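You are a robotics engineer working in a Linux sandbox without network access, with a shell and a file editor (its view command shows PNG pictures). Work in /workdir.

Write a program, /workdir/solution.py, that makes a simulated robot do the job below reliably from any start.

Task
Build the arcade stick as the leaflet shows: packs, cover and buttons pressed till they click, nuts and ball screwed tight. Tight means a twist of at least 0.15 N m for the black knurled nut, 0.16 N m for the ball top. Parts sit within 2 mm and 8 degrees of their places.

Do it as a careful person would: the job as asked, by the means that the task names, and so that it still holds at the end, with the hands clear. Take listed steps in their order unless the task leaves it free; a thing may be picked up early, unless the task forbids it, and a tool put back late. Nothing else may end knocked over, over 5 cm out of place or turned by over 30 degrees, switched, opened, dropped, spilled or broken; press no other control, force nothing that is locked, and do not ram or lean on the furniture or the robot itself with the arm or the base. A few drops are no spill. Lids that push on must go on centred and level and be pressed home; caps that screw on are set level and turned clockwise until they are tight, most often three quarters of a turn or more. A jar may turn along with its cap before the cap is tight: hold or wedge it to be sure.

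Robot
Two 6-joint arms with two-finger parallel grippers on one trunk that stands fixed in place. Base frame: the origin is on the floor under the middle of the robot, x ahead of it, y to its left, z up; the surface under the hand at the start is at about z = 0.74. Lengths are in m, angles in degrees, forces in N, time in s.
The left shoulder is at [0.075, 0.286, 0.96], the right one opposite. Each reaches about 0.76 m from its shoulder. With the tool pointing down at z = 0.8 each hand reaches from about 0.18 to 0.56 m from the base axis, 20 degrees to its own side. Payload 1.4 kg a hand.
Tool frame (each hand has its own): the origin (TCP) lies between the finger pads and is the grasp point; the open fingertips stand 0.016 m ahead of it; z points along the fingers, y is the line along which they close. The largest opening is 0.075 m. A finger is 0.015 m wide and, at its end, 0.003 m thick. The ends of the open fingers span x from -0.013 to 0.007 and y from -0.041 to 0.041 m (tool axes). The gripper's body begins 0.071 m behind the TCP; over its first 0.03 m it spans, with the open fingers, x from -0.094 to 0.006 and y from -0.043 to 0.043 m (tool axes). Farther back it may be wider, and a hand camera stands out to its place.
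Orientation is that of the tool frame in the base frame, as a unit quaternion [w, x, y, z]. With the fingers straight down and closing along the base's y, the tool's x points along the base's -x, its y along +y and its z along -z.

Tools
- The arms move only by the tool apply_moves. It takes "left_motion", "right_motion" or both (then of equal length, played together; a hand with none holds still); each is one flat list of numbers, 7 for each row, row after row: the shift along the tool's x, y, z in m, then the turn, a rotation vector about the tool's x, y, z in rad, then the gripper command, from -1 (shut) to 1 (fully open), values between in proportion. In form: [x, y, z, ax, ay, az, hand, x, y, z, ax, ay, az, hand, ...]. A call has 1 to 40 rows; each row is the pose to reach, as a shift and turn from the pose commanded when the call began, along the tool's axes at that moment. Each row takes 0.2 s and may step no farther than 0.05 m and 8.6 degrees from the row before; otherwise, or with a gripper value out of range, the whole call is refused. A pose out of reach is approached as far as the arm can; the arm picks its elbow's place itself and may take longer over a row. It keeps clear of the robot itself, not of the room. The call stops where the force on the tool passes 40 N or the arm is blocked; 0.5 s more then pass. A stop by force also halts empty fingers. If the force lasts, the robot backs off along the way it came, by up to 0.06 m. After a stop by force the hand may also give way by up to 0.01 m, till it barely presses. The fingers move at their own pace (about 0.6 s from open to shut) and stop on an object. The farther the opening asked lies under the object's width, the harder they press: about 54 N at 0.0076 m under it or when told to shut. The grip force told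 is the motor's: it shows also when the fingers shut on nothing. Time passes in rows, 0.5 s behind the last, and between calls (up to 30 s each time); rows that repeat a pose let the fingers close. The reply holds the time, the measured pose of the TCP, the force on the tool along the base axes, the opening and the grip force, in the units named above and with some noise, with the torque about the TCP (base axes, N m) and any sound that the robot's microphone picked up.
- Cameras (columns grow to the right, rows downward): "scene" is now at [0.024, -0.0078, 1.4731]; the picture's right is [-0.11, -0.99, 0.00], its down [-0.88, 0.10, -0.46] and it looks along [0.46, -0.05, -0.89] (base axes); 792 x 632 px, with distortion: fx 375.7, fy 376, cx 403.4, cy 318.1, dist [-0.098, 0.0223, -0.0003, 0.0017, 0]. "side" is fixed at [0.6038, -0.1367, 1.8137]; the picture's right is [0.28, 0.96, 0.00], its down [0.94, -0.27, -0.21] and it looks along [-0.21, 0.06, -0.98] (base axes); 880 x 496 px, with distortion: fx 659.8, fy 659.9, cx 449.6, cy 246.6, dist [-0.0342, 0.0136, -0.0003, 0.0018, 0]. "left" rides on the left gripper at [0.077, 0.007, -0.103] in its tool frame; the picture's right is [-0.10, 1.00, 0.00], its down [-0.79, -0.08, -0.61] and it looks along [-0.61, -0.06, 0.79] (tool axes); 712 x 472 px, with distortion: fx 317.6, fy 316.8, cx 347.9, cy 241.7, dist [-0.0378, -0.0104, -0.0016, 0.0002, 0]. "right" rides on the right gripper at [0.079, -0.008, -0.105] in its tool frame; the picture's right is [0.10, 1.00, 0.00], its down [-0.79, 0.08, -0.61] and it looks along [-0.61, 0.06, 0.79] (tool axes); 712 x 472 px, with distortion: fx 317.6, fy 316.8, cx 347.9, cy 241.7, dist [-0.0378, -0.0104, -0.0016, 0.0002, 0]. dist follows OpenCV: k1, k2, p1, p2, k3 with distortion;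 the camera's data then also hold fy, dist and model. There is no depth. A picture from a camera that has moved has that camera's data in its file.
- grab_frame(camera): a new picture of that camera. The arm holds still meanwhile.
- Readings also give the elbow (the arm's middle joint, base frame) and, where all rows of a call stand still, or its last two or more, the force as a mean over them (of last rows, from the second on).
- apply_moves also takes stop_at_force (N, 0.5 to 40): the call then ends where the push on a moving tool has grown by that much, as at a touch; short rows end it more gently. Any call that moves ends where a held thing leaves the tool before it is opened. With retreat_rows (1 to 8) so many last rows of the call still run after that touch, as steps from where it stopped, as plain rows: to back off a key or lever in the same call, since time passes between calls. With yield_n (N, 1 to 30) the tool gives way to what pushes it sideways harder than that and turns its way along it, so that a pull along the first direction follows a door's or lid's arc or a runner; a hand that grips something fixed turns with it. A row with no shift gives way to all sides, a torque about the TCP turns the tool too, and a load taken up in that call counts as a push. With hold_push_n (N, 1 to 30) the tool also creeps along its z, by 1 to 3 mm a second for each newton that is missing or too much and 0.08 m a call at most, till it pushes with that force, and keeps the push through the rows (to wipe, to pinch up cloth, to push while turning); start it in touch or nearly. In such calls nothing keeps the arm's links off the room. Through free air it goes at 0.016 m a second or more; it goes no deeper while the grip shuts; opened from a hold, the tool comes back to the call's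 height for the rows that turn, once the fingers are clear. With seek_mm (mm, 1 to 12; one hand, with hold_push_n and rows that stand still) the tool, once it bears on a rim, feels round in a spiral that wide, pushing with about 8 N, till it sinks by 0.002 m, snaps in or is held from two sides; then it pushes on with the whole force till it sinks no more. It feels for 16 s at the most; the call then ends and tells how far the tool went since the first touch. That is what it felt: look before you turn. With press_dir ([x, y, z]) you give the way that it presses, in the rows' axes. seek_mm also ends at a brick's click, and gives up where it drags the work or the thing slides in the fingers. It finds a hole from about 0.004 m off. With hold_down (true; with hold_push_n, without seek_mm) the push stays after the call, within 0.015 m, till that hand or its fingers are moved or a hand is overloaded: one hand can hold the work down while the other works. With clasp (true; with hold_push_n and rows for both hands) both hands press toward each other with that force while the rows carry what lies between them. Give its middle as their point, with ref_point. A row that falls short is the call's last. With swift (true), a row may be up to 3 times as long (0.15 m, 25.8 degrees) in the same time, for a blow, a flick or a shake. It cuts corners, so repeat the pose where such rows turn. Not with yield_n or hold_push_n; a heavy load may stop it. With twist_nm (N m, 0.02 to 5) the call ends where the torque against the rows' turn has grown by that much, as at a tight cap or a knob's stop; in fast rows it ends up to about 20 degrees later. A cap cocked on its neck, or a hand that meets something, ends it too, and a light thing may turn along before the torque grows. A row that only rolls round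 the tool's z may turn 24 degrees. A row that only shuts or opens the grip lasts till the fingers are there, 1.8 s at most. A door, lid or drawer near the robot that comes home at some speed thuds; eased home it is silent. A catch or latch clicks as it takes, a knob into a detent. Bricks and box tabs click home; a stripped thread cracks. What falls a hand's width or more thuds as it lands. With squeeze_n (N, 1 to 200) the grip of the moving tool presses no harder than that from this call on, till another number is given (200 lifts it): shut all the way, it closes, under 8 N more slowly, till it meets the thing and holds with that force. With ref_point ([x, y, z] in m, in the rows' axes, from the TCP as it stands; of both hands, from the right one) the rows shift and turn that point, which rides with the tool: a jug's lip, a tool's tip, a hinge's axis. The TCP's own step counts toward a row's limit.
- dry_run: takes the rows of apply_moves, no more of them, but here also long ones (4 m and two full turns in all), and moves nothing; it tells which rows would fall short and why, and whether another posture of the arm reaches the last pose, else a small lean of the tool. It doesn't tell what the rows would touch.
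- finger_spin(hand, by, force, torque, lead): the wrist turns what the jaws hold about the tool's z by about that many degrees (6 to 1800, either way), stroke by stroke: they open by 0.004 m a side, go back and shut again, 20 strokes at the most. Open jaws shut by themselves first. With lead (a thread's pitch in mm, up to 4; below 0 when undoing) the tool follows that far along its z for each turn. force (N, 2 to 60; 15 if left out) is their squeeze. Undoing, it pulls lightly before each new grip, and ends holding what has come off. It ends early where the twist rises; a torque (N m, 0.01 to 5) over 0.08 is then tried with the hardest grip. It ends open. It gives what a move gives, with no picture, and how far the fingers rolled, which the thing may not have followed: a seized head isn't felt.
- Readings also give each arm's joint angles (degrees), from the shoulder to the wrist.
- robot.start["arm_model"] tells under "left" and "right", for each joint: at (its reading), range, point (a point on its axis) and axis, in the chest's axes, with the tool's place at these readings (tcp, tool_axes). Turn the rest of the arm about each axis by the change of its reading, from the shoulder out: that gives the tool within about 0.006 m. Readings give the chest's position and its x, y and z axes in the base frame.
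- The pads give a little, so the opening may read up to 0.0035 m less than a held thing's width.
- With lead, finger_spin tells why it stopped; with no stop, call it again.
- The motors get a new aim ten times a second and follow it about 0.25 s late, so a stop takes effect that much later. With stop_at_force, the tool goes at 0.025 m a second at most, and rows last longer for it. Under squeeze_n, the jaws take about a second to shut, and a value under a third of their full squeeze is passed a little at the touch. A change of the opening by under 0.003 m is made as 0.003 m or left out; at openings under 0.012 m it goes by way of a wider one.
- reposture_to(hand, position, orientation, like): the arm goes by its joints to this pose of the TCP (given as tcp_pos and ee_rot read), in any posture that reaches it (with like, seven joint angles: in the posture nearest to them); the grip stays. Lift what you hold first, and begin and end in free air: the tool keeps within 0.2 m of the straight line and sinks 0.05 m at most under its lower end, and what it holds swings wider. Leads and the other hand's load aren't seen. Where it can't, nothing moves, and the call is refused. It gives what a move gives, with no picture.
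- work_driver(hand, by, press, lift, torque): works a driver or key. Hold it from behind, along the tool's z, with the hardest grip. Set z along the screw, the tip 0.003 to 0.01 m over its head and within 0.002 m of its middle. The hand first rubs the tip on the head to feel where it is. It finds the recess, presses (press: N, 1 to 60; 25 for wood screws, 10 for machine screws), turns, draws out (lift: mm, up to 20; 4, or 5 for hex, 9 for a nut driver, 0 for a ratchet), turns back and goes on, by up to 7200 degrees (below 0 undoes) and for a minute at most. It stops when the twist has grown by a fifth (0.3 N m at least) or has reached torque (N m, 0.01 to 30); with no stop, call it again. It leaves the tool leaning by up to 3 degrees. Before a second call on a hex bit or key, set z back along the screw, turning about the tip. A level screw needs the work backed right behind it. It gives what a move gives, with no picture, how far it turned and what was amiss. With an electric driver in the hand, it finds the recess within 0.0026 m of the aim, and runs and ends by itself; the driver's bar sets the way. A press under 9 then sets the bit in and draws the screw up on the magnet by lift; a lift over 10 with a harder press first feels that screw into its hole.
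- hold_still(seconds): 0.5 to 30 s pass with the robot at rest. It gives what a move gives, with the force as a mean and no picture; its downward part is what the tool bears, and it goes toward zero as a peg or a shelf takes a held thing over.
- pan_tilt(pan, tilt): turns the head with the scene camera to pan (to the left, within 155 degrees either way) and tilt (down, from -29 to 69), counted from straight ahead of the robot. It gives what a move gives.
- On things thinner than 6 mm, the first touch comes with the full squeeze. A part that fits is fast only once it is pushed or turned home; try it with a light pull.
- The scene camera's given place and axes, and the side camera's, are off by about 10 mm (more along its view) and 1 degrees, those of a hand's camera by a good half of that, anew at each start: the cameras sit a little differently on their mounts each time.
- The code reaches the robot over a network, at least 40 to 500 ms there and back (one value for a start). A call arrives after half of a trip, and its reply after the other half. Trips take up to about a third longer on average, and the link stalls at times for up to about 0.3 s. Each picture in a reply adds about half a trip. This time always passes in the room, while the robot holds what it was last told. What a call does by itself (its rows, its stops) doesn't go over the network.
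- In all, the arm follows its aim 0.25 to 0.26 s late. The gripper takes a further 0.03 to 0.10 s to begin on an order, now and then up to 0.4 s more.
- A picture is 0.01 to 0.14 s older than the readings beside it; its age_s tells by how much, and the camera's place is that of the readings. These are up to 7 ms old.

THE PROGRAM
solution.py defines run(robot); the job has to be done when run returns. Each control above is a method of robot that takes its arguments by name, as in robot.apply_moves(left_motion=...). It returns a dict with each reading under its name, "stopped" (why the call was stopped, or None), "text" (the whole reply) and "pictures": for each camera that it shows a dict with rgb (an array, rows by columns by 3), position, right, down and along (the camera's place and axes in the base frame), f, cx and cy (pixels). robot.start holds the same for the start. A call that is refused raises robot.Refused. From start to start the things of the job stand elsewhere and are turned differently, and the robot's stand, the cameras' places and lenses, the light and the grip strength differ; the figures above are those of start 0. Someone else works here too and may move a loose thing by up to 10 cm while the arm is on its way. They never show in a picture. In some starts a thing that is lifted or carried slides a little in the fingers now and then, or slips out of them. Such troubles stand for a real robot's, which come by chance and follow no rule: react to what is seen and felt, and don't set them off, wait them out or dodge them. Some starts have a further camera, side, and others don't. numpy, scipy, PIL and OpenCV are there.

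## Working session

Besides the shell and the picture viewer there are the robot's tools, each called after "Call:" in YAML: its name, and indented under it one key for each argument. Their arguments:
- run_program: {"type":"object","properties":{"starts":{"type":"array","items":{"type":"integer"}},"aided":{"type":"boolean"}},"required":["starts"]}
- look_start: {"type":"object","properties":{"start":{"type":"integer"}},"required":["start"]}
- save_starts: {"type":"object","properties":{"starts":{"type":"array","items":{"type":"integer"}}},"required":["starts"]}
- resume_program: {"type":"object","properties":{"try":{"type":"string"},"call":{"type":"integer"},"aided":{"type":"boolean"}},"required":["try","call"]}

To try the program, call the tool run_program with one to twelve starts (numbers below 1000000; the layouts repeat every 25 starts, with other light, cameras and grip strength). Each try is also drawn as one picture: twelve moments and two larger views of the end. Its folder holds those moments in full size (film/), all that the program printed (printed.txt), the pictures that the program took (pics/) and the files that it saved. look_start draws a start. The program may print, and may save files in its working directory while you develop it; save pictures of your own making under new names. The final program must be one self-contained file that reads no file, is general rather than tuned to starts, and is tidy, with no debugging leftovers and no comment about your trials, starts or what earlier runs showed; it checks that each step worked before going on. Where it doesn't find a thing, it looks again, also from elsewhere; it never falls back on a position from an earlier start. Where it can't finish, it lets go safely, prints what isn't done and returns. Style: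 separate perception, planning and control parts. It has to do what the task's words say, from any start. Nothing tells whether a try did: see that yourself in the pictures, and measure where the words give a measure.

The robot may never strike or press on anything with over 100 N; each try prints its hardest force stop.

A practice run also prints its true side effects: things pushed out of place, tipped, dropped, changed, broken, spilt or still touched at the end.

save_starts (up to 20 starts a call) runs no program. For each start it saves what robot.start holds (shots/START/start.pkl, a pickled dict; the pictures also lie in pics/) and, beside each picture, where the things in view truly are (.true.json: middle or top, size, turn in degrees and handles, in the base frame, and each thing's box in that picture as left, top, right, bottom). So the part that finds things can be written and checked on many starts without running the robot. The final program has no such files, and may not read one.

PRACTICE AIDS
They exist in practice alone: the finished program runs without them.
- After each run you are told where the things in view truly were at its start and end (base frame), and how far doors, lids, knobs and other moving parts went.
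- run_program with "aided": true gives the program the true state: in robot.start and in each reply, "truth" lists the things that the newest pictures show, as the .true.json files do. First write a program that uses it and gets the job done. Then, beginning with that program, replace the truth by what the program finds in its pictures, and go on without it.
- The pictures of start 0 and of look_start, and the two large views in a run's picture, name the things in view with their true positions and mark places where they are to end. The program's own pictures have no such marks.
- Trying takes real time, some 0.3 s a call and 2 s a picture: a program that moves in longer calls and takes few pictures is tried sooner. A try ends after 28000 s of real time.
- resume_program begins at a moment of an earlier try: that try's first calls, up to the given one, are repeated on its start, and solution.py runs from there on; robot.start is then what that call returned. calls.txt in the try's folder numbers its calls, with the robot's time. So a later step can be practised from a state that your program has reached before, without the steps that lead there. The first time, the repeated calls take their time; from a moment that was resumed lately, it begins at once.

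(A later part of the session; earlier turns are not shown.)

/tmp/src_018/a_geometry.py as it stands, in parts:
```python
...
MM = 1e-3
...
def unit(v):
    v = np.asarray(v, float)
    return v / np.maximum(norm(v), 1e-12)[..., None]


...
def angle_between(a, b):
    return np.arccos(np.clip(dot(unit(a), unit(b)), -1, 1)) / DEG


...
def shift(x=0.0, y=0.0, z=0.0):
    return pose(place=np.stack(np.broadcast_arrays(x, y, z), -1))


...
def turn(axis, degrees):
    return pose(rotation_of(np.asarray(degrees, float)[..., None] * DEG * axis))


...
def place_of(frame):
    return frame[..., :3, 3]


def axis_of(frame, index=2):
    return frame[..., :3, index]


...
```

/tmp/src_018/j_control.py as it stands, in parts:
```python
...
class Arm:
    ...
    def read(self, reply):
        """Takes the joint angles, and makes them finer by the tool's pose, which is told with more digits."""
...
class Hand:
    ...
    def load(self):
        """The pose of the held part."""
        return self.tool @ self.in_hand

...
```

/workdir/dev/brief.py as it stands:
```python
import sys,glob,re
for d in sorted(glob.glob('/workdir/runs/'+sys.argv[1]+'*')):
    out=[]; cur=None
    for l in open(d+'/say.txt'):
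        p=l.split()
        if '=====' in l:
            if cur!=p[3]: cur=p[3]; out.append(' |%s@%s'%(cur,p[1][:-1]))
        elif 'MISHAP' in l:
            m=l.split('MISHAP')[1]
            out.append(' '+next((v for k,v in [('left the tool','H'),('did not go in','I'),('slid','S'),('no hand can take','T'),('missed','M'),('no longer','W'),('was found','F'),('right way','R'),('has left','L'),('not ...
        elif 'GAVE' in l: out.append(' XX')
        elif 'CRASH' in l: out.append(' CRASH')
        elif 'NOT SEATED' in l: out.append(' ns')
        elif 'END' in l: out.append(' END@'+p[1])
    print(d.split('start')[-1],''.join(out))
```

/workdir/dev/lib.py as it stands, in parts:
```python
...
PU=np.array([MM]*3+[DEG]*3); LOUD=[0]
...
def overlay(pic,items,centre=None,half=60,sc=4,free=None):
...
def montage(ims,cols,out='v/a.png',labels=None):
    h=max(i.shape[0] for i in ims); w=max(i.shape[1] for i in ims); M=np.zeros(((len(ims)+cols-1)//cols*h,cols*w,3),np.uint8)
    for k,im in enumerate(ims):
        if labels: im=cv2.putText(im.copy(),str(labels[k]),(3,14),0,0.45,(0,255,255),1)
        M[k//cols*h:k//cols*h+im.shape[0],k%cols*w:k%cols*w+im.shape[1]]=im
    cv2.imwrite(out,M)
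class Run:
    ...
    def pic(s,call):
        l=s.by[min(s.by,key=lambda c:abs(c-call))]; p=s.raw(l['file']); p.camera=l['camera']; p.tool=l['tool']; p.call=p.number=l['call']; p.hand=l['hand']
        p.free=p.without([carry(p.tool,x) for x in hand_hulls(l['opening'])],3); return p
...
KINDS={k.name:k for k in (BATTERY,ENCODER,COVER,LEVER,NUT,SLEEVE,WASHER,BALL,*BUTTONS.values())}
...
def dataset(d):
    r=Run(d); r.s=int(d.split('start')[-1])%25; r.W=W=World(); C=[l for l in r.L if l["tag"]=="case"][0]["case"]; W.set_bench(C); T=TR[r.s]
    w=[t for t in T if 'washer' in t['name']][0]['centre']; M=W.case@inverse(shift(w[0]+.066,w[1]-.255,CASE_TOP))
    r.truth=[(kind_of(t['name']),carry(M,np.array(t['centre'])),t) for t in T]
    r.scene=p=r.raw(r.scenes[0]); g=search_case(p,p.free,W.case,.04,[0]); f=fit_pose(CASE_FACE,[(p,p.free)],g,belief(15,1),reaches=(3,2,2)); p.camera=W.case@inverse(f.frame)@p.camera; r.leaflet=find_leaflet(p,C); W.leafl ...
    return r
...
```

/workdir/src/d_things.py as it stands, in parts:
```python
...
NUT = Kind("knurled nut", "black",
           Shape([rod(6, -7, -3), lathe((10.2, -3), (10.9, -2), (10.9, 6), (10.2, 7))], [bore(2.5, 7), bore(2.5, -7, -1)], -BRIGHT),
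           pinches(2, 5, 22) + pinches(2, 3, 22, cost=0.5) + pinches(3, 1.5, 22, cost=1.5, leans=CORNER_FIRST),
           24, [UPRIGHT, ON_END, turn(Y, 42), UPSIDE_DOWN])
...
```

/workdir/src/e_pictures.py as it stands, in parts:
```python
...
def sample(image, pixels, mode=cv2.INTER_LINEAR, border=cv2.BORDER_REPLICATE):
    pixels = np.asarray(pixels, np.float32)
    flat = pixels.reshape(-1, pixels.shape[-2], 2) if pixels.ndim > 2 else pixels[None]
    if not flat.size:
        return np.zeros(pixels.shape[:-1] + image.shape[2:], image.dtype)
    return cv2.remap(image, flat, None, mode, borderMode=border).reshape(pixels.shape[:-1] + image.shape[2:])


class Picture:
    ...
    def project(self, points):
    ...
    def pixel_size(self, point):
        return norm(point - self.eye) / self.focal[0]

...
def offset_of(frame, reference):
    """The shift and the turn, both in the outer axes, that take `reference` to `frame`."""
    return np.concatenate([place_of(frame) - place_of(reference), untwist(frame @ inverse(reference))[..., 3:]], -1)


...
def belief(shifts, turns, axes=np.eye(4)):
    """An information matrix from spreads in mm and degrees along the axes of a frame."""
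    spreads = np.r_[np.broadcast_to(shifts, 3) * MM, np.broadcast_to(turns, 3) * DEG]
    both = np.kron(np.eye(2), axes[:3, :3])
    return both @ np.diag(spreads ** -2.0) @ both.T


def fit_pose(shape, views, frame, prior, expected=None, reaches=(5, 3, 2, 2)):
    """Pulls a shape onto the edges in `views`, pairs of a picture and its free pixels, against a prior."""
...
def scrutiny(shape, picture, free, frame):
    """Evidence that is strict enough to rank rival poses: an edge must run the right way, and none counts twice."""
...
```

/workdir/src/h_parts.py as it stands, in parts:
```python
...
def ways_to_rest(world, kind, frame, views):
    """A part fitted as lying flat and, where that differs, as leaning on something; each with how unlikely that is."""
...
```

```bash
cd /workdir; cat src/j_control.py; cat dev/t_plan.py
```

```text
# ======================================================================================================================
# Control
# ======================================================================================================================

STIFFNESS = np.array([80, 80, 80, 10, 10, 10]) * DEG
FRICTION = np.array([0.27, 0.9, 0.58, 0.66, 0.58, 0.38])
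SAG = np.array([0.0, 0.15, 0.08, 0.06, 0.0, 0.02])
BACKLASH = 0.14
ROW_SHIFT, ROW_TURN, SWIFT_TURN, ROWS_PER_CALL = 0.048, 8.4, 20.0, 40
SHAKE = np.array([1, -1, 1, 1, 1, 1]) * FRICTION
FULL_SQUEEZE, MOST_PUSH = 200, 31
FREE_AIR = 0.93


def shaken(postures, first, last):
    """Aims that swing round the postures by some times the joints' friction, so that the joints don't stick."""
    swings = np.linspace(first, last, len(postures)) * (-1) ** np.arange(len(postures))
    return postures - SAG + swings[:, None] * SHAKE


def settling(posture):
    """Aims that bring the joints to rest right on a posture."""
    return [*shaken(np.tile(posture, (10, 1)), 1.9, 0.7), posture - SAG]


class Mishap(Exception):
    """Something did not go as planned, and the step has to be taken up again."""


class Arm:
    """Drives one arm by its joints. They are soft and they stick, so where they are differs from their aim."""

    def __init__(self, robot, hand):
        self.robot, self.hand, self.clicks = robot, hand, 0
        self.read(robot.start)
        self.aim, self.aim_known, self.opening_aim, self.travel = self.joints, False, FULL_OPENING, np.zeros(6)

    def read(self, reply):
        """Takes the joint angles, and makes them finer by the tool's pose, which is told with more digits."""
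        rough = np.delete(reply[f"{self.hand}_joint angles"], 2)
        rotation = Rotation.from_quat(np.roll(reply[f"{self.hand}_ee_rot"], -1)).as_matrix()
        miss = offset_of(pose(rotation, reply[f"{self.hand}_tcp_pos"]), chain(self.hand, rough)[0])
        weights = np.repeat([1 / 3e-5, 1 / 6e-4], 3)
        slopes = np.vstack([jacobian(self.hand, rough) * DEG * weights[:, None], np.eye(6) / 0.03])
        self.joints = rough + np.linalg.lstsq(slopes, np.r_[miss * weights, np.zeros(6)], rcond=None)[0]
        self.opening, self.reply = reply[f"{self.hand}_gripper_width"], reply
        self.clicks += any(line.startswith("heard") and ("snap" in line or "click" in line)
                           for line in reply.get("text", "").splitlines())

    def rows(self, aims, openings, most_turn):
        """The aims with their openings, in steps that are short enough for a row."""
        rows = [np.r_[self.aim, self.opening_aim]]
        for aim, opening in zip(aims, openings):
            for count in itertools.count(1):
                steps = np.linspace(rows[-1][:6], aim, count + 1)
                tools = chain(self.hand, steps)[0]
                shifts, turns = gap(tools[:-1], tools[1:])
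                if shifts.max() < ROW_SHIFT and turns.max() < most_turn:
                    break
            rows += [np.r_[step, np.clip(opening, 0, FULL_OPENING)] for step in steps[1:]]
        return np.array(rows[1:])

    def play(self, aims, opening=None, **options):
        """Goes through the aims with one opening, or with one for each; tells whether it got to the end."""
        if not np.isfinite(aims).all():
            raise Mishap(f"a pose is out of the {self.hand} arm's reach")
        openings = np.broadcast_to(self.opening_aim if opening is None else opening, len(aims))
        rows = self.rows(aims, openings, SWIFT_TURN if options.get("swift") else ROW_TURN)
        for chunk in np.split(rows, range(ROWS_PER_CALL, len(rows), ROWS_PER_CALL)):
            steps = untwist(inverse(chain(self.hand, self.aim)[0]) @ chain(self.hand, chunk[:, :6])[0])
            motion, joints = np.c_[steps, 2 * chunk[:, 6] / FULL_OPENING - 1].ravel().tolist(), self.joints
            self.read(self.robot.apply_moves(**{f"{self.hand}_motion": motion}, **options))
            note("play", hand=self.hand, aims=chunk, joints=self.joints, options=options, text=self.reply["text"], stopped=self.reply["stopped"])  # dev
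            self.aim, self.opening_aim = chunk[-1, :6], chunk[-1, 6]
            if self.reply["stopped"] or "out of reach" in self.reply["text"]:
                self.aim, self.aim_known = self.joints, False
                return False
            for aim in chunk[:, :6]:
                joints, before = np.clip(joints, aim - FRICTION, aim + FRICTION), joints
                self.travel = np.clip(self.travel + (joints - before) / BACKLASH, -1, 1)
        return True

    def follow(self, aims, opening=None, **options):
        if not self.play(aims, opening, **options):
            raise Mishap(f"the {self.hand} arm was stopped: {self.reply['stopped'] or 'out of reach'}")

    def find_aim(self):
        """Aims at where the arm is. Rows build on the last aim, so that small errors add up; this command does not."""
        posture = np.clip(self.joints, JOINT_LIMITS[:, 0] + 1, JOINT_LIMITS[:, 1] - 1)
        tool = chain(self.hand, posture)[0]
        quaternion = np.roll(Rotation.from_matrix(tool[:3, :3]).as_quat(), 1)
        try:
            self.read(self.robot.reposture_to(hand=self.hand, position=place_of(tool).tolist(),
                                              orientation=quaternion.tolist(), like=np.insert(posture, 2, 0).tolist()))
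        except self.robot.Refused as refusal:
            say("REFUSED", refusal)  # dev
            return
        note("find_aim", hand=self.hand, aims=posture[None], joints=self.joints, text=self.reply["text"], stopped=self.reply["stopped"])  # dev
        self.aim, self.aim_known = posture, True

    def lead(self, postures):
        """The aims that pull the joints through the postures against their friction."""
        steps = np.diff(np.vstack([self.joints, postures]), axis=0)
        heading, aims = np.zeros(6), []
        for posture, step in zip(postures, steps):
            heading = np.clip(heading + step / 0.3, -1, 1)
            aims.append(posture - SAG + FRICTION * heading)
        return np.array(aims)

    def bearing(self, posture, force):
        """The aim at which the tool, held up at `posture`, pushes down with a force."""
        return posture - force * jacobian(self.hand, posture)[2] / STIFFNESS


class Hand:
    """An arm with its camera and its calibration: it moves the fingers to where they truly are to be."""

    def __init__(self, robot, name, world):
        self.robot, self.name, self.world = robot, name, world
        self.arm = Arm(robot, name)
        picture, tool = Picture(robot.start["pictures"][name]), chain(name, self.arm.joints)[0]
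        self.calibration = Calibration(name, inverse(tool) @ picture.told)
        self.calibration.add_fingers(picture, fit_fingers(picture, tool, self.arm.opening))
        self.planner = Planner(world, self.calibration)
        self.correction = np.eye(4)
        self.part, self.in_hand, self.surety, self.width = None, np.eye(4), 0.0, 0.0

    @property
    def tool(self):
        return self.correction @ self.calibration.tool(self.arm.joints, self.arm.travel)

    @property
    def load(self):
        """The pose of the held part."""
        return self.tool @ self.in_hand

    def joints_at(self, tools):
        return self.calibration.joints(inverse(self.correction) @ tools) - self.calibration.terms[12:18] * self.arm.travel

    def spheres(self, opening=0.0):
        spheres = hand_spheres(max(self.arm.opening, opening))
        if self.part is None:
            return spheres
        load = part_spheres(self.part.kind)
        return np.vstack([spheres, np.c_[carry(self.in_hand, load[:, :3]), load[:, 3]]])

    def hulls(self):
        return [carry(self.tool, hull) for hull in hand_hulls(self.arm.opening)]

    def look(self, case_in_doubt=False):
        """A picture with its camera's true pose. What it shows of the case also improves the calibration, unless the
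        case turns out to have been pushed."""
        arm, calibration, world = self.arm, self.calibration, self.world
        picture = Picture(self.robot.grab_frame(camera=self.name)["pictures"][self.name])
        self.correction = np.eye(4)
        picture.camera = self.tool @ calibration.mount()
        picture.free = picture.without(self.hulls(), 3)
        if self.part is not None:
            self.part.frame = self.load
        free = picture.without(world.hulls(unchecked=False), 4)
        fit = fit_case(picture, free, world.case) if len(calibration.sightings) > 2 else None
        if fit is None and len(calibration.sightings) < 6:
            fit = fit_case(picture, free, search_case(picture, free, world.case, 0.06, range(-6, 7, 3), (-0.015, 0, 0.015)))
        elif case_in_doubt:
            fit = fit_case(picture, picture.free, search_case(picture, picture.free, world.case, 0.06, range(-20, 21, 2)))
            pushed = fit and pushed_case(fit, world.case)
            if pushed is not None:
                world.move_case(pushed)
        predicted = picture.camera  # dev
        if fit is not None:
            camera, covariance = camera_from_case(picture, fit, world.case)
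            calibration.add_camera(arm.joints, arm.travel, camera, covariance)
            expected = self.tool @ calibration.mount()
            picture.camera = nudged(expected, POSE_NOISE @ np.linalg.solve(POSE_NOISE + covariance, offset_of(camera, expected)))
            self.correction = picture.camera @ inverse(expected)
        picture.tool = self.tool
        note("look", picture=picture, hand=self.name, joints=arm.joints, travel=arm.travel, predicted=predicted, opening=arm.opening, seen=fit and (camera, covariance, fit.support, fit.count))  # dev
        return picture

    # Moves ------------------------------------------------------------------------------------------------------------

    def go_by_joints(self, goal, opening=None):
        """A free move, over whatever lies between; it pauses at the corners so as not to cut them."""
        if not np.isfinite(goal).all():
            raise Mishap(f"a pose is out of the {self.name} arm's reach")
        if not self.arm.aim_known:
            self.arm.find_aim()
        self.correction = np.eye(4)
        self.world.raised_hands.pop(self.name, None)
        corners = self.planner.path(self.arm.joints, goal, self.spheres(opening or 0), self.part)
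        self.arm.follow(np.repeat(corners, 2, 0), opening, swift=self.part is None)

    def go(self, tool, opening=None):
        self.go_by_joints(self.calibration.joints(tool), opening)

    def approach(self, tool, height, opening=None):
        """A free move to that high over a pose, ready for fine work."""
        self.go_by_joints(self.planner.raised(self.calibration.joints(tool), height), opening)
        self.arm.find_aim()

    def is_parked(self):
        return abs(self.arm.joints - PARKED).max() < 5

    def park(self):
        if not self.is_parked():
            self.go_by_joints(PARKED)

    def glide(self, *goals, opening=None, step=7 * MM, settle=False):
        """A slow move in straight lines."""
        tools = [self.tool]
        for goal in goals:
            distance, angle = gap(tools[-1], goal)
            count = int(max(distance / step, angle / 5)) + 1
            tools += list(between(tools[-1], goal, np.arange(1, count + 1) / count))
        postures = self.joints_at(np.array(tools[1:]))
        aims = self.arm.lead(postures)
        self.arm.follow([*aims[:-1], *settling(postures[-1])] if settle else aims, opening)

    def come_down(self, tool, height, opening):
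        """Comes down to a pose from that high over it, and makes sure that the fingers have got there."""
        for goals in ([moved(tool, height * Z), tool], [tool], [tool]):
            self.glide(*goals, opening=opening, settle=True)
            miss = offset_of(self.tool, tool)[:3]
            say("at grasp", offset_of(self.tool, tool) / PU)  # dev
            if abs(miss[2]) < 1.5 * MM and norm(miss[:2]) < 2.5 * MM or norm(miss) > 8 * MM:
                break
            self.arm.find_aim()
        if norm(miss) > 4 * MM:
            raise Mishap(f"something is in the way of the {self.name} hand")

    def rising(self, height):
        lifts = np.linspace(0, height, int(height / 0.012) + 2)[1:]
        return self.arm.lead(np.array([self.planner.raised(self.arm.joints, lift) for lift in lifts]))

    def rise(self, height=HOVER):
        self.arm.follow(self.rising(height))

    def grip(self, opening, **options):
        self.arm.play([self.arm.aim], opening, **options)

    # Handling a part --------------------------------------------------------------------------------------------------

    def pick(self, part, grasp):
        """Comes down from over a part, shuts on it, and lifts it."""
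        self.come_down(grasp.tool, 0.8 * HOVER, grasp.opening)
        in_hand = inverse(grasp.tool) @ about(place_of(part.frame), turn(Z, grasp.skew)) @ part.frame
        in_hand = moved(in_hand, (carry(inverse(self.tool), place_of(part.frame)) - place_of(in_hand)) * [1, 0, 1])
        self.grip(0, squeeze_n=FULL_SQUEEZE)
        say("gripped", self.arm.opening, self.arm.reply[self.name + "_grasp_force"], grasp.width)  # dev
        self.in_hand, self.surety, self.width, part.views = in_hand, 0.0, grasp.width, []
        if not self.has_width():
            self.grip(grasp.opening)
            raise Mishap(f"the fingers missed the {part.kind.name}")
        self.part, part.state = part, "held"
        self.rise()

    def has_width(self):
        return -4.5 * MM < self.arm.opening - self.width < 2.5 * MM

    def check_hold(self):
        """Looks at how the part sits between the fingers; tells whether that is much as it was thought to."""
        if not self.has_width():
            raise Mishap(f"the {self.part.kind.name} has left the fingers")
        before = self.in_hand
        self.in_hand, self.surety = fit_held(self.look(), self.part.kind, before, self.surety)
        distance, angle = gap(before, self.in_hand)
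        return distance < 3 * MM and angle < 5

    def let_go(self, state, frame):
        part, self.part = self.part, None
        part.state, part.frame = state, frame
        self.grip(self.width + 2 * RELEASE_GAP)

    def lower(self, frame, top, bottom):
        """Shakes the held part down from one height over `frame` to another, so that it finds its way in."""
        postures = self.joints_at(moved(frame, np.outer(np.linspace(top, bottom, 16), Z)) @ inverse(self.in_hand))
        self.arm.follow([postures[0], *shaken(np.vstack([postures[:1]] * 4 + [postures]), 1.6, 1.6),
                         postures[-1] + 0.5 * FRICTION * np.sign(postures[-1] - postures[0])])

    def push(self, least, clicks):
        """Pushes down harder and harder till the arm has heard more than so many clicks, and eases off."""
        arm, touch = self.arm, self.arm.joints
        start = self.tool  # dev
        for force in [*np.arange(least, MOST_PUSH - 2, 5), MOST_PUSH]:
            if arm.clicks > clicks or not arm.play(np.linspace(arm.aim, arm.bearing(touch, force), 4)[1:]):
                break
            say("push", force, offset_of(self.tool, start) / PU, arm.reply[self.name + "_wrist_force"])  # dev
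        arm.play(np.linspace(arm.aim, (touch + arm.joints) / 2, 5)[1:])

    def is_held_down(self):
        """Tries with a light pull whether the held part is fast."""
        start, height = self.arm.joints, self.tool[2, 3]
        self.arm.play(self.rising(10 * MM))
        fast = self.tool[2, 3] - height < 5.5 * MM
        say("pull", (self.tool[2, 3] - height) / MM, self.arm.reply[self.name + "_wrist_force"])  # dev
        if fast:
            self.arm.play(np.linspace(self.arm.aim, start, 3)[1:])
        return fast

    def wind(self, tools):
        """Turns the held part through the poses under a light push."""
        self.arm.play([self.arm.bearing(aim, 3) for aim in self.arm.lead(self.joints_at(tools))])

    def stroke(self, tools, thread):
        """Goes back through the poses with the fingers open, shuts them, and turns.

        Gives the angle that the fingers turned, and whether the part withstood the twist.
        """
        arm, self.width = self.arm, thread.width * MM
        arm.find_aim()
        postures = self.joints_at(tools[np.linspace(0, len(tools) - 1, len(tools) // 4 + 2).round().astype(int)])
        back = postures[norm(postures - arm.joints).argmin()::-1]
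        going, turning = np.split(arm.lead(np.vstack([back, postures[[0, 0]], postures])), [len(back) + 3])
        arm.follow([arm.aim, *going], [self.width + 2 * STROKE_GAP] * len(going) + [0], swift=True, squeeze_n=thread.squeeze)
        if not self.has_width():
            raise Mishap("the fingers missed what they were to turn")
        start = offset_of(self.tool, tools[0])[:3] / MM  # dev
        through = arm.play(turning, swift=True, twist_nm=thread.twist)
        angle = STROKE_STEP * gap(tools, self.tool)[1].argmin()
        say("stroke", angle, through, "lag", arm.aim - arm.joints, arm.reply[self.name + "_ft_torque"], arm.reply[self.name + "_wrist_force"], arm.opening, start, offset_of(self.tool, tools[-1])[:3] / MM)  # dev
        return angle, not through

    def recover(self):
        """Gets clear after a mishap. A part that is no longer between the fingers will have to be looked for."""
        if self.part is not None:
            self.grip(0, squeeze_n=FULL_SQUEEZE)
            if not self.has_width():
                self.part.frame = self.load
                self.world.lose(self.part)
                self.part = None
        if self.part is None:
            self.grip(self.arm.opening + 2 * RELEASE_GAP)
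        self.arm.play(self.rising(np.clip(FREE_AIR - self.tool[2, 3], 0, 0.045)))
exec(open('dev/lib.py').read()); exec(open('src/i_planning.py').read())
IDS=sum([pickle.load(open('dev/id%d.pkl'%i,'rb')) for i in (0,1)],[])
def truth_world(s,rng):
    T=TR[s]; w=[t for t in T if 'washer' in t['name']][0]['centre']; W=World(); C=shift(w[0]+.065,w[1]-.255,CASE_TOP); W.set_bench(C); W.leaflet=W.leaflet@shift(y=.012*(s in(8,19,23)))
    for t in T:
        k=kind_of(t['name']); yaw=t['yaw']+{BATTERY:180,ENCODER:180,LEVER:90}.get(k,0); fr=turn(Z,yaw); c=np.array(t['centre'])
        if t['tilt']>70 or k is BALL: fr=turn(Z,rng.uniform(0,360))@turn(Y,t['tilt'])
        elif t['tilt']>3:
            l=W.on_bench(c); d=np.r_[l[:2]-MAT_AREA[0],MAT_AREA[1]-l[:2]]; out=np.array([-X,-Y,X,Y])[d.argmin()]; fr=turn(np.cross(Z,out),t['tilt'])@fr
        for o in IDS:
            if o['s']==s and o['centre']==t['centre'] and o['ok'] and o['kind']==k.name and not (k is BALL and t['tilt']<50): fr=W.case@o['frame']; c=place_of(fr)
        W.parts.append(Part(k,pose(fr[:3,:3],c)))
    return W
if __name__=='__main__':
  for s in (list(range(25)) if len(sys.argv)<4 else list(map(int,sys.argv[3:])))[int(sys.argv[1])::int(sys.argv[2])]:
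    rng=np.random.default_rng(s); W=truth_world(s,rng); PL={h:Planner(W,Calibration(h,shift(.078,0,-.104))) for h in SIDES}; t0=time.time(); out=[]
    for p in PL.values(): p.calibration.terms[6:]=0; p.calibration.terms[18]=rng.normal()*.012
    for st in LEAFLET_STEPS:
        ps=[p for p in W.parts if p.kind is st.kind and p.state=='loose']
        if not ps: W.parts.append(Part(st.kind,W.case@st.seat,'mounted')); continue
        p=ps[0]; txt=st.kind.name.split()[-1 if st.kind in (NUT,SLEEVE,WASHER,COVER) else 0][:3]+':'; plain=True
        if min(pl.viewpoint(place_of(p.frame),PARKED,.17,28,but=p).cost for pl in PL.values())>6: txt+='BADVIEW '; plain=False
        for n in range(6):
            R=Route(W,PL,p,st); g=R.grasp()
            if g is not None and (g.skew or g.opening-g.width<.009): txt+='tight%d '%g.skew; plain=False; p.frame=about(place_of(p.frame),turn(Z,g.skew))@p.frame
            if g is None: txt+='NOGRASP(seat %s)'%[round(float(c.min()),1) for c in R.seat_costs.values()]; plain=False; break
            G=inverse(p.frame)@g.tool; d=seat=R.to_seat(g.hand,G,g.width)
            if seat.cost>REGRASP_COST: d=min(seat,R.to_station(g.hand,G,g.width),key=cost_of)
            if not np.isfinite(d.cost): txt+='NODEST'; plain=False; break
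            a,b=angle_between(axis_of(g.tool),-Z),angle_between(axis_of(d.tool),-Z); txt+=f"{g.hand[0].upper()}{a:.0f}>{b:.0f} "; plain&=n==0 and max(a,b)<25
            p.frame=d.tool@inverse(G)
            if d is seat:
                if st.kind is COVER: txt+='off%.0f tilt%.0f '%(G[0,3]/MM,angle_between(axis_of(p.frame),Z)); plain=False
                break
            p.frame=moved(p.frame,-1.5*MM*Z)
        if st.kind is BALL and g is not None:
            c=PL[g.hand].showing_pose(inverse(G),PARKED,hand_spheres(.035)); o=[h for h in SIDES if h!=g.hand][0]; W.raised_hands[g.hand]=c.tool; p.state='held'; fr=c.tool@inverse(G)
            v=PL[o].viewpoint(place_of(fr),PARKED,.2,20,-axis_of(fr)); W.raised_hands.clear(); txt+='show z%.2f %.0f '%(c.tool[2,3],angle_between(place_of(v.tool@shift(.078,0,-.104))-place_of(fr),-axis_of(fr))); plain=False
        p.frame=W.case@st.seat; p.state='mounted'
        if isinstance(st.fastening,Thread):
            c=min((pl.best_stroke(p,st.fastening) for pl in PL.values()),key=cost_of); txt+='['+c.hand[0]+('%d@%.0f]'%((len(c.tool)-1)*5,angle_between(axis_of(c.tool[0]),-Z)) if c.tool is not None else 'NONE]'); plain&=c.tool is not None and len(c.tool)>40
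        if isinstance(st.fastening,Snap) and not st.fastening.while_held:
            c=min((pl.pressing_pose(p,PARKED) for pl in PL.values()),key=cost_of); a=angle_between(axis_of(c.tool),-Z); txt+='p%.0f'%a+('' if np.isfinite(c.cost) else 'NONE'); plain&=a<25 and np.isfinite(c.cost)
        if not plain and (len(sys.argv)>3 or 'NO' in txt or 'tight' in txt or 'BAD' in txt or txt.count('>')>2): out.append(txt)
    print(s,'%.0fs'%(time.time()-t0),' '.join(out),flush=True)
```

```bash
cd /workdir; cat dev/f.sh; python3 dev/brief.py 014 | cut -c1-420
```

```text
# usage: f.sh RUN FROM TO
awk -v a=$2 -v b=$3 '$1>=a && $1<=b' $(ls -d /workdir/runs/*_start$1 | tail -1)/say.txt | cut -c1-150 | sed 's/stopped in row \([0-9]*\).*left the tool.*/HELD LEFT \1/; s/identify \(.*\) -> \1/id \1/; s/  */ /g'
350  |0@51 |1@122 |2@188 |3@253 |4@294 H H H H XX |5@489 M W M ns |6@914 ns |7@972 T I M I XX |8@1189 I H ns |9@1730 I I S I XX |10@2039 I S I I XX |11@2374 I I I I XX |12@2676 I I I I XX |13@3126 I I I I XX |14@3476 I T S I XX |15@3735 I S I I XX |16@4040 T I T I XX |17@4284 I I I I XX |18@4663 I I I I XX |19@5036 I I I T XX END@5383s
351  |0@41 |1@79 |2@107 |3@153 |4@187 H H H H XX |5@427 |6@574 I |7@718 |8@751 H H H H XX |9@942 |10@1016 I |11@1207 |12@1291 |13@1329 |14@1405 |15@1441 |16@1519 |17@1556 |18@1604 |19@1646 END@1703s
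352  |0@48 |1@141 |2@173 F F F W XX |3@626 |4@664 T |5@898 T |6@1168 |7@1217 |8@1259 H H H H XX |9@1473 S T S T XX |10@1801 |11@1885 S S T T XX |12@2535 |13@2591 T |14@2703 T |15@2966 |16@3012 |17@3071 |18@3137 |19@3244 END@3297s
353  |0@47 |1@89 W |2@135 W W F W XX |3@399 |4@483 ns |5@660 |6@837 |7@924 |8@969 |9@1152 |10@1204 |11@1242 |12@1281 |13@1325 |14@1368 |15@1423 |16@1470 I |17@1623 |18@1674 |19@1718 M END@1930s
354  |0@48 |1@130 |2@165 W |3@263 |4@316 ns |5@496 I I M H XX |6@919 I I I |7@1447 |8@1491 ns |9@1787 S R R R XX |10@2396 I I I I XX |11@2937 R R R T XX |12@3577 S T T T XX |13@4019 R T H R XX |14@4504 I S R I XX |15@4985 T T T T XX |16@5319 I I I I XX |17@5883 T T T T XX |18@6096 I I I I XX |19@6480 R R T T XX END@6827s
355  |0@49 |1@84 |2@116 |3@162 |4@199 H H H H XX |5@420 ns |6@627 S |7@710 I I T M XX |8@894 I I I I XX |9@1516 I I I I XX |10@1880 I I I I XX |11@2347 I I I I XX |12@2683 I I I I XX |13@3021 I I I I XX |14@3396 I I I M XX |15@3733 I I I I XX |16@4048 I I I I XX |17@4400 I I I I XX |18@4766 I I I I XX |19@5125 I I I I XX END@5490s
356  |0@44 |1@84 |2@112 |3@153 |4@187 H H H H XX |5@369 I I I I XX |6@842 ns |7@952 I T M M XX |8@1073 I I I I XX |9@1744 I T S W XX |10@1949 ns |11@2096 I |12@2265 |13@2321 |14@2361 |15@2399 |16@2455 |17@2491 |18@2533 M M |19@2625 END@2682s
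357  |0@41 |1@78 |2@117 |3@161 |4@199 H |5@440 T |6@673 F ns |7@877 T |8@929 H H H H XX |9@1216 T I T R XX |10@1592 R T T R XX |11@2069 T W T T XX |12@2371 M M M T XX |13@2568 T M R R XX |14@2966 I I I R XX |15@3556 T R R T XX |16@3950 M T T T XX |17@4166 T M M T XX |18@4388 [the right arm was stopped: out of reach] |19@4484 END@4535s
358  |0@51 |1@137 |2@210 I W W W XX |3@380 L |4@450 |5@676 |6@835 T I I ns |7@1316 |8@1367 F H |9@1759 T W T S XX |10@2103 T T R T XX |11@2523 T T T W XX |12@2759 T T T |13@2925 |14@2968 |15@3028 |16@3079 |17@3134 |18@3184 |19@3250 END@3305s
359  |0@45 |1@79 |2@106 |3@143 |4@175 T H H H XX |5@351 T T T T XX |6@434 |7@475 T |8@526 H H H H XX |9@812 I I T I XX |10@1106 I I I I XX |11@1421 I I I I XX |12@1729 |13@1830 I |14@1977 M I I I XX |15@2226 M I T I XX |16@2466 I |17@2622 I I |18@2848 I I I I XX |19@3172 M I I I XX END@3443s
360  |0@44 |1@78 |2@128 |3@193 |4@239 T T T T XX |5@367 T T T |6@735 ns |7@779 |8@831 H H H H XX |9@1017 S I |10@1204 |11@1245 S |12@1350 |13@1406 |14@1454 |15@1526 |16@1584 M |17@1679 |18@1754 H |19@1841 END@1887s
361  |0@47 |1@88 |2@119 |3@160 |4@193 H H H H XX |5@451 H H H H XX |6@704 S S |7@837 T |8@891 T T T T XX |9@923 T T |10@1009 T R R R XX |11@1444 I R |12@1858 |13@1904 |14@1984 R R R R XX |15@2522 R T R R XX |16@3047 |17@3094 |18@3142 R S T R XX |19@3763 END@3853s
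```

```bash
cat /tmp/rep.txt | cut -c1-170
```

```text
351 237 BAD shaft sleeve >   True v1 1.23(1.38) [ 4.24 -5.58 -1.37] tilt 24/0 yaw 0 slant 22
352 277 BAD bay cover >   False v0 0.73(0.59) [7.88 0.59 0.  ] tilt 0/0 yaw 8 slant 35
353 55 BAD encoder >   False v0 0.61(0.47) [-0.74  0.31  0.02] tilt 0/0 yaw -0 slant 63
353 124 BAD lever unit >   False v0 0.40(0.73) [0.02 0.03 0.5 ] tilt 0/0 yaw 0 slant 44
353 124 BAD shaft sleeve >   True v1 1.04(0.71) [-12.35   6.9   -5.82] tilt 3/0 yaw 0 slant 48
353 134 BAD bay cover >   False v0 0.64(0.48) [-21.68  44.08  -8.  ] tilt 0/0 yaw 68 slant 35
354 87 BAD dust washer >   True v1 0.80(1.22) [ 7.34 -3.67 -8.98] tilt 0/0 yaw 0 slant 43
355 107 BAD white button >   False v0 0.69(1.01) [ 2.4 -0.4  0.5] tilt 0/0 yaw 0 slant 45
356 34 BAD lever unit >   True v1 1.10(1.18) [ 8.4  -0.72  0.12] tilt 1/0 yaw 0 slant 40
357 99 BAD shaft sleeve >   False v0 0.60(0.76) [ 4.33 -1.55  0.5 ] tilt 0/0 yaw 0 slant 48
357 201 BAD white button >   False v0 0.70(0.91) [ 8.21 -5.62 -1.17] tilt 85/0 yaw 0 slant 41
357 1069 BAD white button >   False v0 0.62(0.65) [ 1.52 -1.71  0.57] tilt 0/0 yaw 0 slant 51
357 1125 BAD white button >   False v0 0.63(0.72) [-0.85  0.55  0.67] tilt 0/0 yaw 0 slant 51
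357 1127 BAD white button >   False v0 0.70(0.80) [-0.85  0.55  0.67] tilt 0/0 yaw 0 slant 55
357 1129 BAD white button >   False v0 0.74(0.84) [-0.85  0.55  0.67] tilt 0/0 yaw 0 slant 50
358 108 BAD dust washer >   True v1 0.86(1.35) [  1.05 -10.29  -8.98] tilt 0/0 yaw 0 slant 45
358 720 BAD white button >   False v0 0.56(0.54) [-0.54 -0.99  0.59] tilt 0/0 yaw 0 slant 54
358 1173 BAD white button >   False v0 0.52(0.39) [-0.05 -1.4   0.59] tilt 0/0 yaw 0 slant 49
359 108 BAD knurled nut >   True v2 0.96(1.74) [ 4.05  0.32 -0.1 ] tilt 90/90 yaw 0 slant 24
359 169 BAD knurled nut >   True v2 0.99(1.51) [ 3.66 -1.07 -0.22] tilt 90/90 yaw 0 slant 24
359 173 BAD knurled nut >   True v1 0.95(1.75) [ 4.35 -1.84 -0.11] tilt 90/90 yaw 0 slant 23
359 177 BAD knurled nut >   True v3 0.78(1.12) [ 3.99 -0.69 -1.68] tilt 90/90 yaw 0 slant 61
360 116 BAD lever unit >   False v0 0.74(0.96) [ 0.13 -1.52  0.4 ] tilt 0/0 yaw -0 slant 24
360 138 BAD knurled nut >   False v0 0.65(0.92) [-0.76  0.04 -2.  ] tilt 0/43 yaw 0 slant 24
360 141 BAD knurled nut >   False v0 0.51(0.56) [-0.76  0.04 -2.  ] tilt 0/43 yaw 0 slant 32
360 171 BAD knurled nut >   False v0 0.66(0.76) [-0.9   0.16 -0.02] tilt 42/43 yaw 0 slant 18
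360 193 BAD knurled nut >   False v0 0.51(0.49) [1.02 0.71 0.21] tilt 42/43 yaw 0 slant 32
360 207 BAD knurled nut >   False v0 0.57(0.69) [0.1  1.1  0.18] tilt 42/43 yaw 0 slant 32
360 215 BAD knurled nut >   False v0 0.52(0.62) [-0.06  1.26  0.19] tilt 42/43 yaw 0 slant 32
360 228 BAD knurled nut >   False v0 0.62(0.82) [-0.11  0.52  0.3 ] tilt 42/43 yaw 0 slant 24
360 231 BAD knurled nut >   False v0 0.50(0.38) [-0.11  0.52  0.3 ] tilt 42/43 yaw 0 slant 32
360 239 BAD dust washer >  TRUE knurled nut False v0 0.61(0.82) [ 3.16 -5.35 -8.  ] tilt 0/43 yaw 0 slant 46
360 345 BAD knurled nut > dust washer  True v1 0.82(0.57) [ 2.62 -4.27 -6.33] tilt 5/0 yaw 0 slant 32
361 54 BAD bay cover >   True v1 0.85(0.71) [1.06 6.37 4.76] tilt 1/0 yaw -0 slant 41
361 363 BAD ball top >   True v1 1.60(1.60) [ 3.43 -3.76 -4.86] tilt 0/0 yaw 0 slant 49
361 371 BAD ball top >   True v1 1.58(1.55) [ 2.22 -0.81 -4.37] tilt 0/0 yaw 0 slant 53
361 381 BAD ball top >   True v1 1.63(1.63) [ 3.4  -2.61 -6.13] tilt 0/0 yaw 0 slant 45
361 383 BAD ball top >   True v1 1.63(1.42) [ 3.59  5.35 -6.45] tilt 0/0 yaw 0 slant 54
999 623 real 17 bad; median err 0.94 absent scores [] 778s
999 920 real 21 bad; median err 1.28 absent scores [] 1027s
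ball top 41 bad 4 v1 [1.33 1.45 1.47 1.5  1.52 1.55 1.57] v2+ [1.39 1.43 1.48 1.51 1.53] absent []
battery pack 45 bad 0 v1 [1.26 1.31 1.48 1.48 1.49 1.49 1.54] v2+ [1.12 1.29 1.29 1.31 1.34] absent []
bay cover 84 bad 3 v1 [0.64 0.73 0.8  0.8  0.81 0.82 0.84] v2+ [0.56 0.64 0.66 0.71 0.71] absent []
blue button 86 bad 0 v1 [1.39 1.4  1.48 1.49 1.51 1.53 1.53] v2+ [1.28 1.4  1.4  1.44 1.48] absent []
dust washer 49 bad 3 v1 [0.8  0.82 0.82 0.86 0.91 0.95 0.95] v2+ [0.75 0.89 0.92 0.93 0.94] absent []
encoder 45 bad 1 v1 [0.61 1.3  1.35 1.44 1.46 1.48 1.49] v2+ [0.95 1.13 1.23 1.36 1.38] absent []
green button 177 bad 0 v1 [1.15 1.29 1.32 1.33 1.34 1.44 1.45] v2+ [0.95 1.13 1.17 1.19 1.21] absent []
knurled nut 155 bad 13 v1 [0.5  0.51 0.51 0.52 0.57 0.61 0.62] v2+ [0.5  0.51 0.57 0.64 0.65] absent []
lever unit 38 bad 3 v1 [0.4  0.74 1.06 1.1  1.45 1.49 1.58] v2+ [1.15 1.23 1.29 1.32 1.34] absent []
orange button 177 bad 0 v1 [1.41 1.49 1.52 1.54 1.57 1.62 1.63] v2+ [0.91 1.04 1.2  1.22 1.23] absent []
red button 136 bad 0 v1 [1.44 1.47 1.51 1.53 1.55 1.56 1.57] v2+ [1.34 1.45 1.48 1.51 1.52] absent []
shaft sleeve 64 bad 3 v1 [0.6  0.83 0.9  0.93 1.01 1.01 1.02] v2+ [0.86 0.92 0.95 0.95 0.95] absent []
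white button 359 bad 8 v1 [0.52 0.56 0.62 0.63 0.69 0.7  0.7 ] v2+ [0.54 0.56 0.58 0.58 0.58] absent []
yellow button 87 bad 0 v1 [1.43 1.67 1.68 1.68 1.7  1.7  1.71] v2+ [0.61 0.81 1.26 1.45 1.56] absent []
```

```bash
cd /workdir; cat > /tmp/a.py <<'E'
exec(open('/workdir/dev/lib.py').read())
O=pickle.load(open('/tmp/replay0.pkl','rb'))+pickle.load(open('/tmp/replay1.pkl','rb')); ims=[];labs=[]; RUN={}
for o in sorted(O,key=lambda o:(o['s'],o['call'])):
    if o.get('bad') and o['true']!='ball top':
        r=RUN.get(o['s']) or Run('014_start'+o['s']); RUN={o['s']:r}; p=r.pic(o['call']); k=KINDS[o['kind']]; c=place_of(o['frame']); half=int((k.shape.radius+.02)/p.pixel_size(c))
        ims.append(overlay(p,[(k.shape,o['frame'])],c,half,90/half)); labs.append('%s %d %.2f'%(o['s'],o['call'],o['score']))
montage(ims,8,labels=labs)
E
python3 /tmp/a.py
```

```text
(no output)
```

View /workdir/v/a.png

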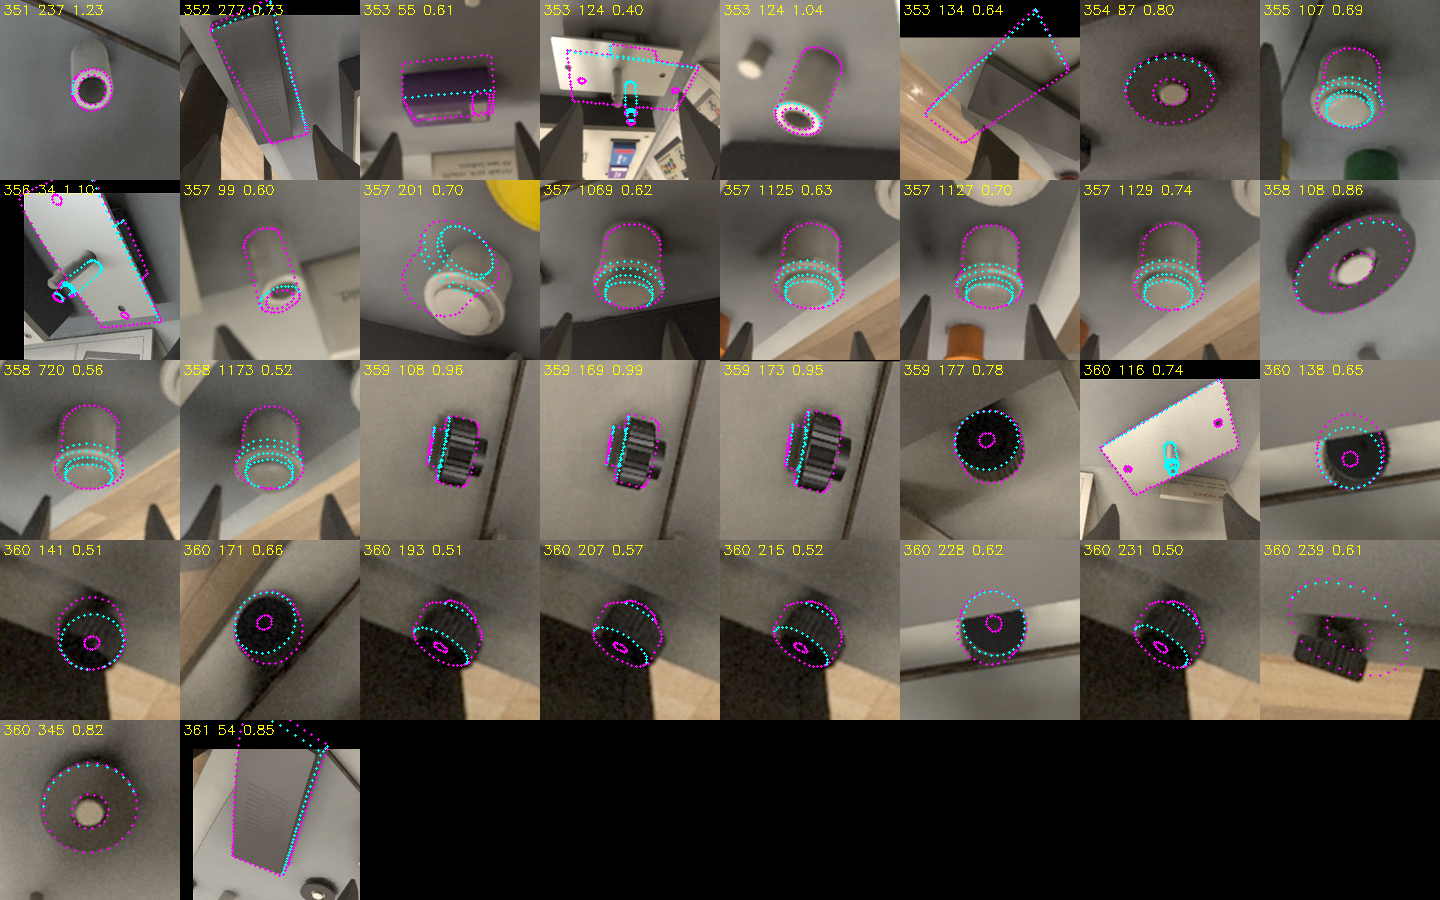

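```bash
cd /workdir; cat > /tmp/a.py <<'E'
exec(open('/workdir/dev/lib.py').read())
G=pickle.load(open('dev/nuts.pkl','rb')); ims=[]; labs=[]
print(place_of(Run('014_start360').pic(138).camera))
for s,call in(('334',24),('349',22),('349',28),('359',108),('359',169),('361',200),('360',144),('344',20)):
    g=[g for g in G if g['d'][-3:]==s and g['tilt']>40 and g['kind']=='knurled nut'][-1]; r=dataset(g['d']); p=r.pic(call)
    f=fit_pose(NUT.shape,[(p,p.free)],g['frame'],belief(2,5),reaches=(4,3,2,2)).frame; c=place_of(f); a=axis_of(f); u=unit(np.cross(a,p.eye-c))
    st=np.arange(-14,14,.08); P=c+(-st[:,None,None]*a+st[None,:,None]*u)*MM
    im=(255*sample((p.rgb/255.).astype(np.float32),p.project(P),cv2.INTER_CUBIC).clip(0,1)**.6).astype(np.uint8)[...,::-1].copy()
    prof=[(0,-7),(6,-7),(6,-3),(10.2,-3),(10.9,-2),(10.9,6),(10.2,7),(0,7)]
    for sg in(1,-1): cv2.polylines(im,[np.array([((sg*x+14)/.08,(14-z)/.08) for x,z in prof]).round().astype(np.int32)],False,(255,0,255),1)
    ims.append(im); labs.append('%s %d view %.0f'%(s,call,angle_between(a,p.eye-c)))
montage(ims,4,labels=labs)
E
python3 /tmp/a.py
```

```text
[0.13 0.04 0.91]
```

View /workdir/v/a.png

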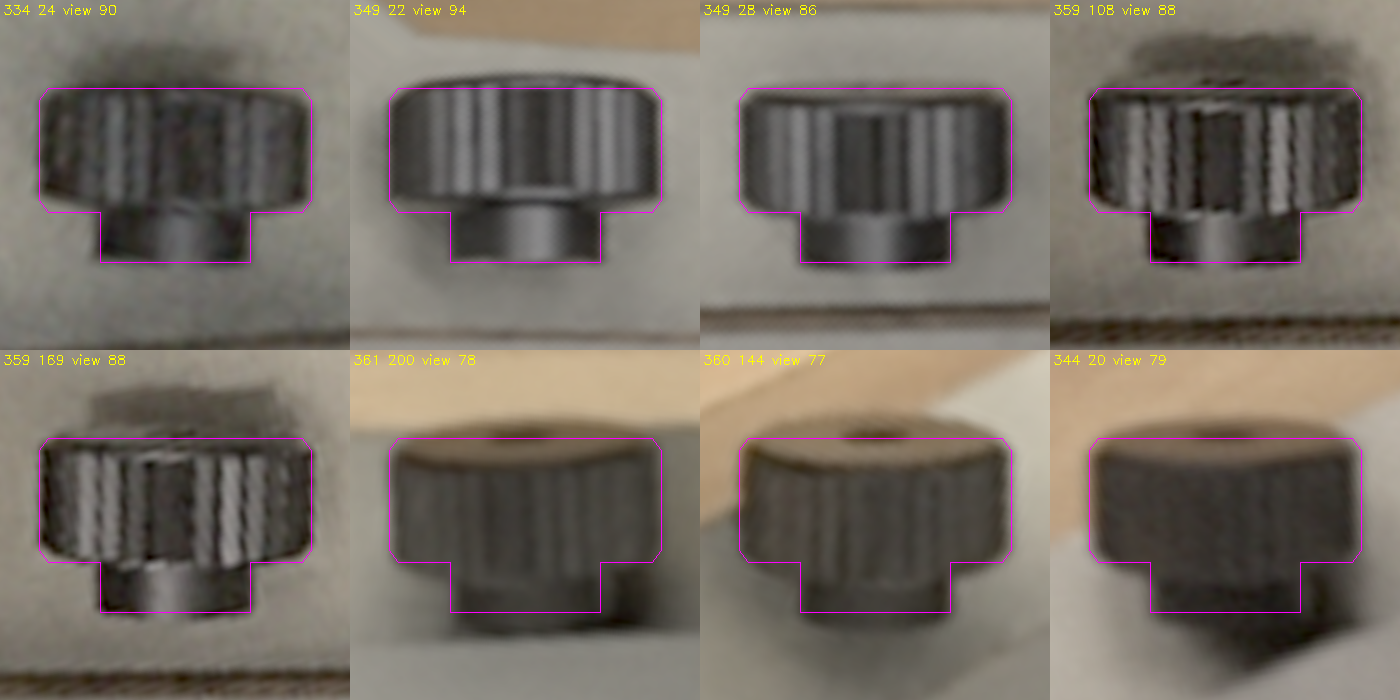

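```bash
cd /workdir; cat > /tmp/a.py <<'E'
exec(open('/workdir/dev/lib.py').read())
G=pickle.load(open('dev/nuts.pkl','rb')); g=[g for g in G if g['d'][-3:]=='359' and g['tilt']>40 and g['kind']=='knurled nut'][-1]; r=dataset(g['d']); W=r.W
for calls in((106,108),(167,169),(167,169,173)):
    V=[(p:=r.pic(c),p.free) for c in calls]
    for nm,f in(('true',g['frame']),('flip',g['frame']@shift(z=4*MM)@turn(X,180))):
        for fr,h in ways_to_rest(W,NUT,f,V):
            for sl in (1,2):
                E=[fit_pose(NUT.shape,[v],fr,belief(sl,1),reaches=(3,2) if sl==1 else (4,3,2)).frame for v in V]
                print(calls,nm,sl,h,offset_of(fr,f)/PU,[round(scrutiny(NUT.shape,*v,e),2) for v,e in zip(V,E)],[offset_of(e,fr)[:3]/MM for e in E])
E
python3 /tmp/a.py
```

```text
(106, 108) true 1 0.04 [-1.19 -0.22 -0.28  0.02  0.22 -4.39] [np.float64(0.72), np.float64(0.25)] [array([-0.04,  0.02,  0.02]), array([0.37, 0.77, 0.31])]
(106, 108) true 2 0.04 [-1.19 -0.22 -0.28  0.02  0.22 -4.39] [np.float64(0.72), np.float64(0.47)] [array([-0.04,  0.03,  0.03]), array([1.21, 0.98, 0.21])]
(106, 108) flip 1 0.04 [-0.1  -0.33 -0.29  0.04  0.38 -6.16] [np.float64(0.37), np.float64(0.52)] [array([-0.64, -0.24, -0.28]), array([0.14, 0.55, 0.12])]
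(106, 108) flip 2 0.04 [-0.1  -0.33 -0.29  0.04  0.38 -6.16] [np.float64(0.38), np.float64(0.52)] [array([-0.68, -0.43, -0.74]), array([ 0.17,  0.73, -0.11])]
(167, 169) true 1 0.04 [-1.27 -1.22 -0.45  0.02  0.11 -5.31] [np.float64(0.82), np.float64(0.16)] [array([-0.18,  0.06,  0.1 ]), array([-0.01, -0.5 , -0.25])]
(167, 169) true 2 0.04 [-1.27 -1.22 -0.45  0.02  0.11 -5.31] [np.float64(0.82), np.float64(0.51)] [array([-0.39,  0.06,  0.42]), array([1.07, 1.72, 0.09])]
(167, 169) flip 1 0.04 [-0.42 -1.58 -0.55  0.04  0.34 -4.99] [np.float64(0.48), np.float64(0.39)] [array([-0.64,  0.05, -0.35]), array([ 0.1 , -0.15, -0.05])]
(167, 169) flip 2 0.04 [-0.42 -1.58 -0.55  0.04  0.34 -4.99] [np.float64(0.48), np.float64(0.54)] [array([-0.75,  0.06, -0.24]), array([0.22, 1.64, 0.21])]
(167, 169, 173) true 1 0.04 [-0.35 -1.12 -1.13  0.02  0.6  -3.46] [np.float64(0.84), np.float64(0.24), np.float64(0.47)] [array([-0.56, -0.09, -0.07]), array([0.06, 0.37, 0.19]), array([0.16, 0.13, 0.1 ])]
(167, 169, 173) true 2 0.04 [-0.35 -1.12 -1.13  0.02  0.6  -3.46] [np.float64(0.83), np.float64(0.51), np.float64(0.48)] [array([-0.87, -0.08,  0.4 ]), array([0.19, 1.59, 0.83]), array([0.2 , 0.07, 0.27])]
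(167, 169, 173) flip 1 0.04 [-0.22 -1.43 -0.54  0.01  0.34 -4.32] [np.float64(0.48), np.float64(0.52), np.float64(0.54)] [array([-0.78, -0.05, -0.43]), array([0.04, 1.24, 0.39]), array([ 0.49, -0.17, -0.12])]
(167, 169, 173) flip 2 0.04 [-0.22 -1.43 -0.54  0.01  0.34 -4.32] [np.float64(0.48), np.float64(0.55), np.float64(0.53)] [array([-0.89, -0.05, -0.31]), array([0.04, 1.61, 0.23]), array([ 0.51, -0.2 , -0.23])]
```

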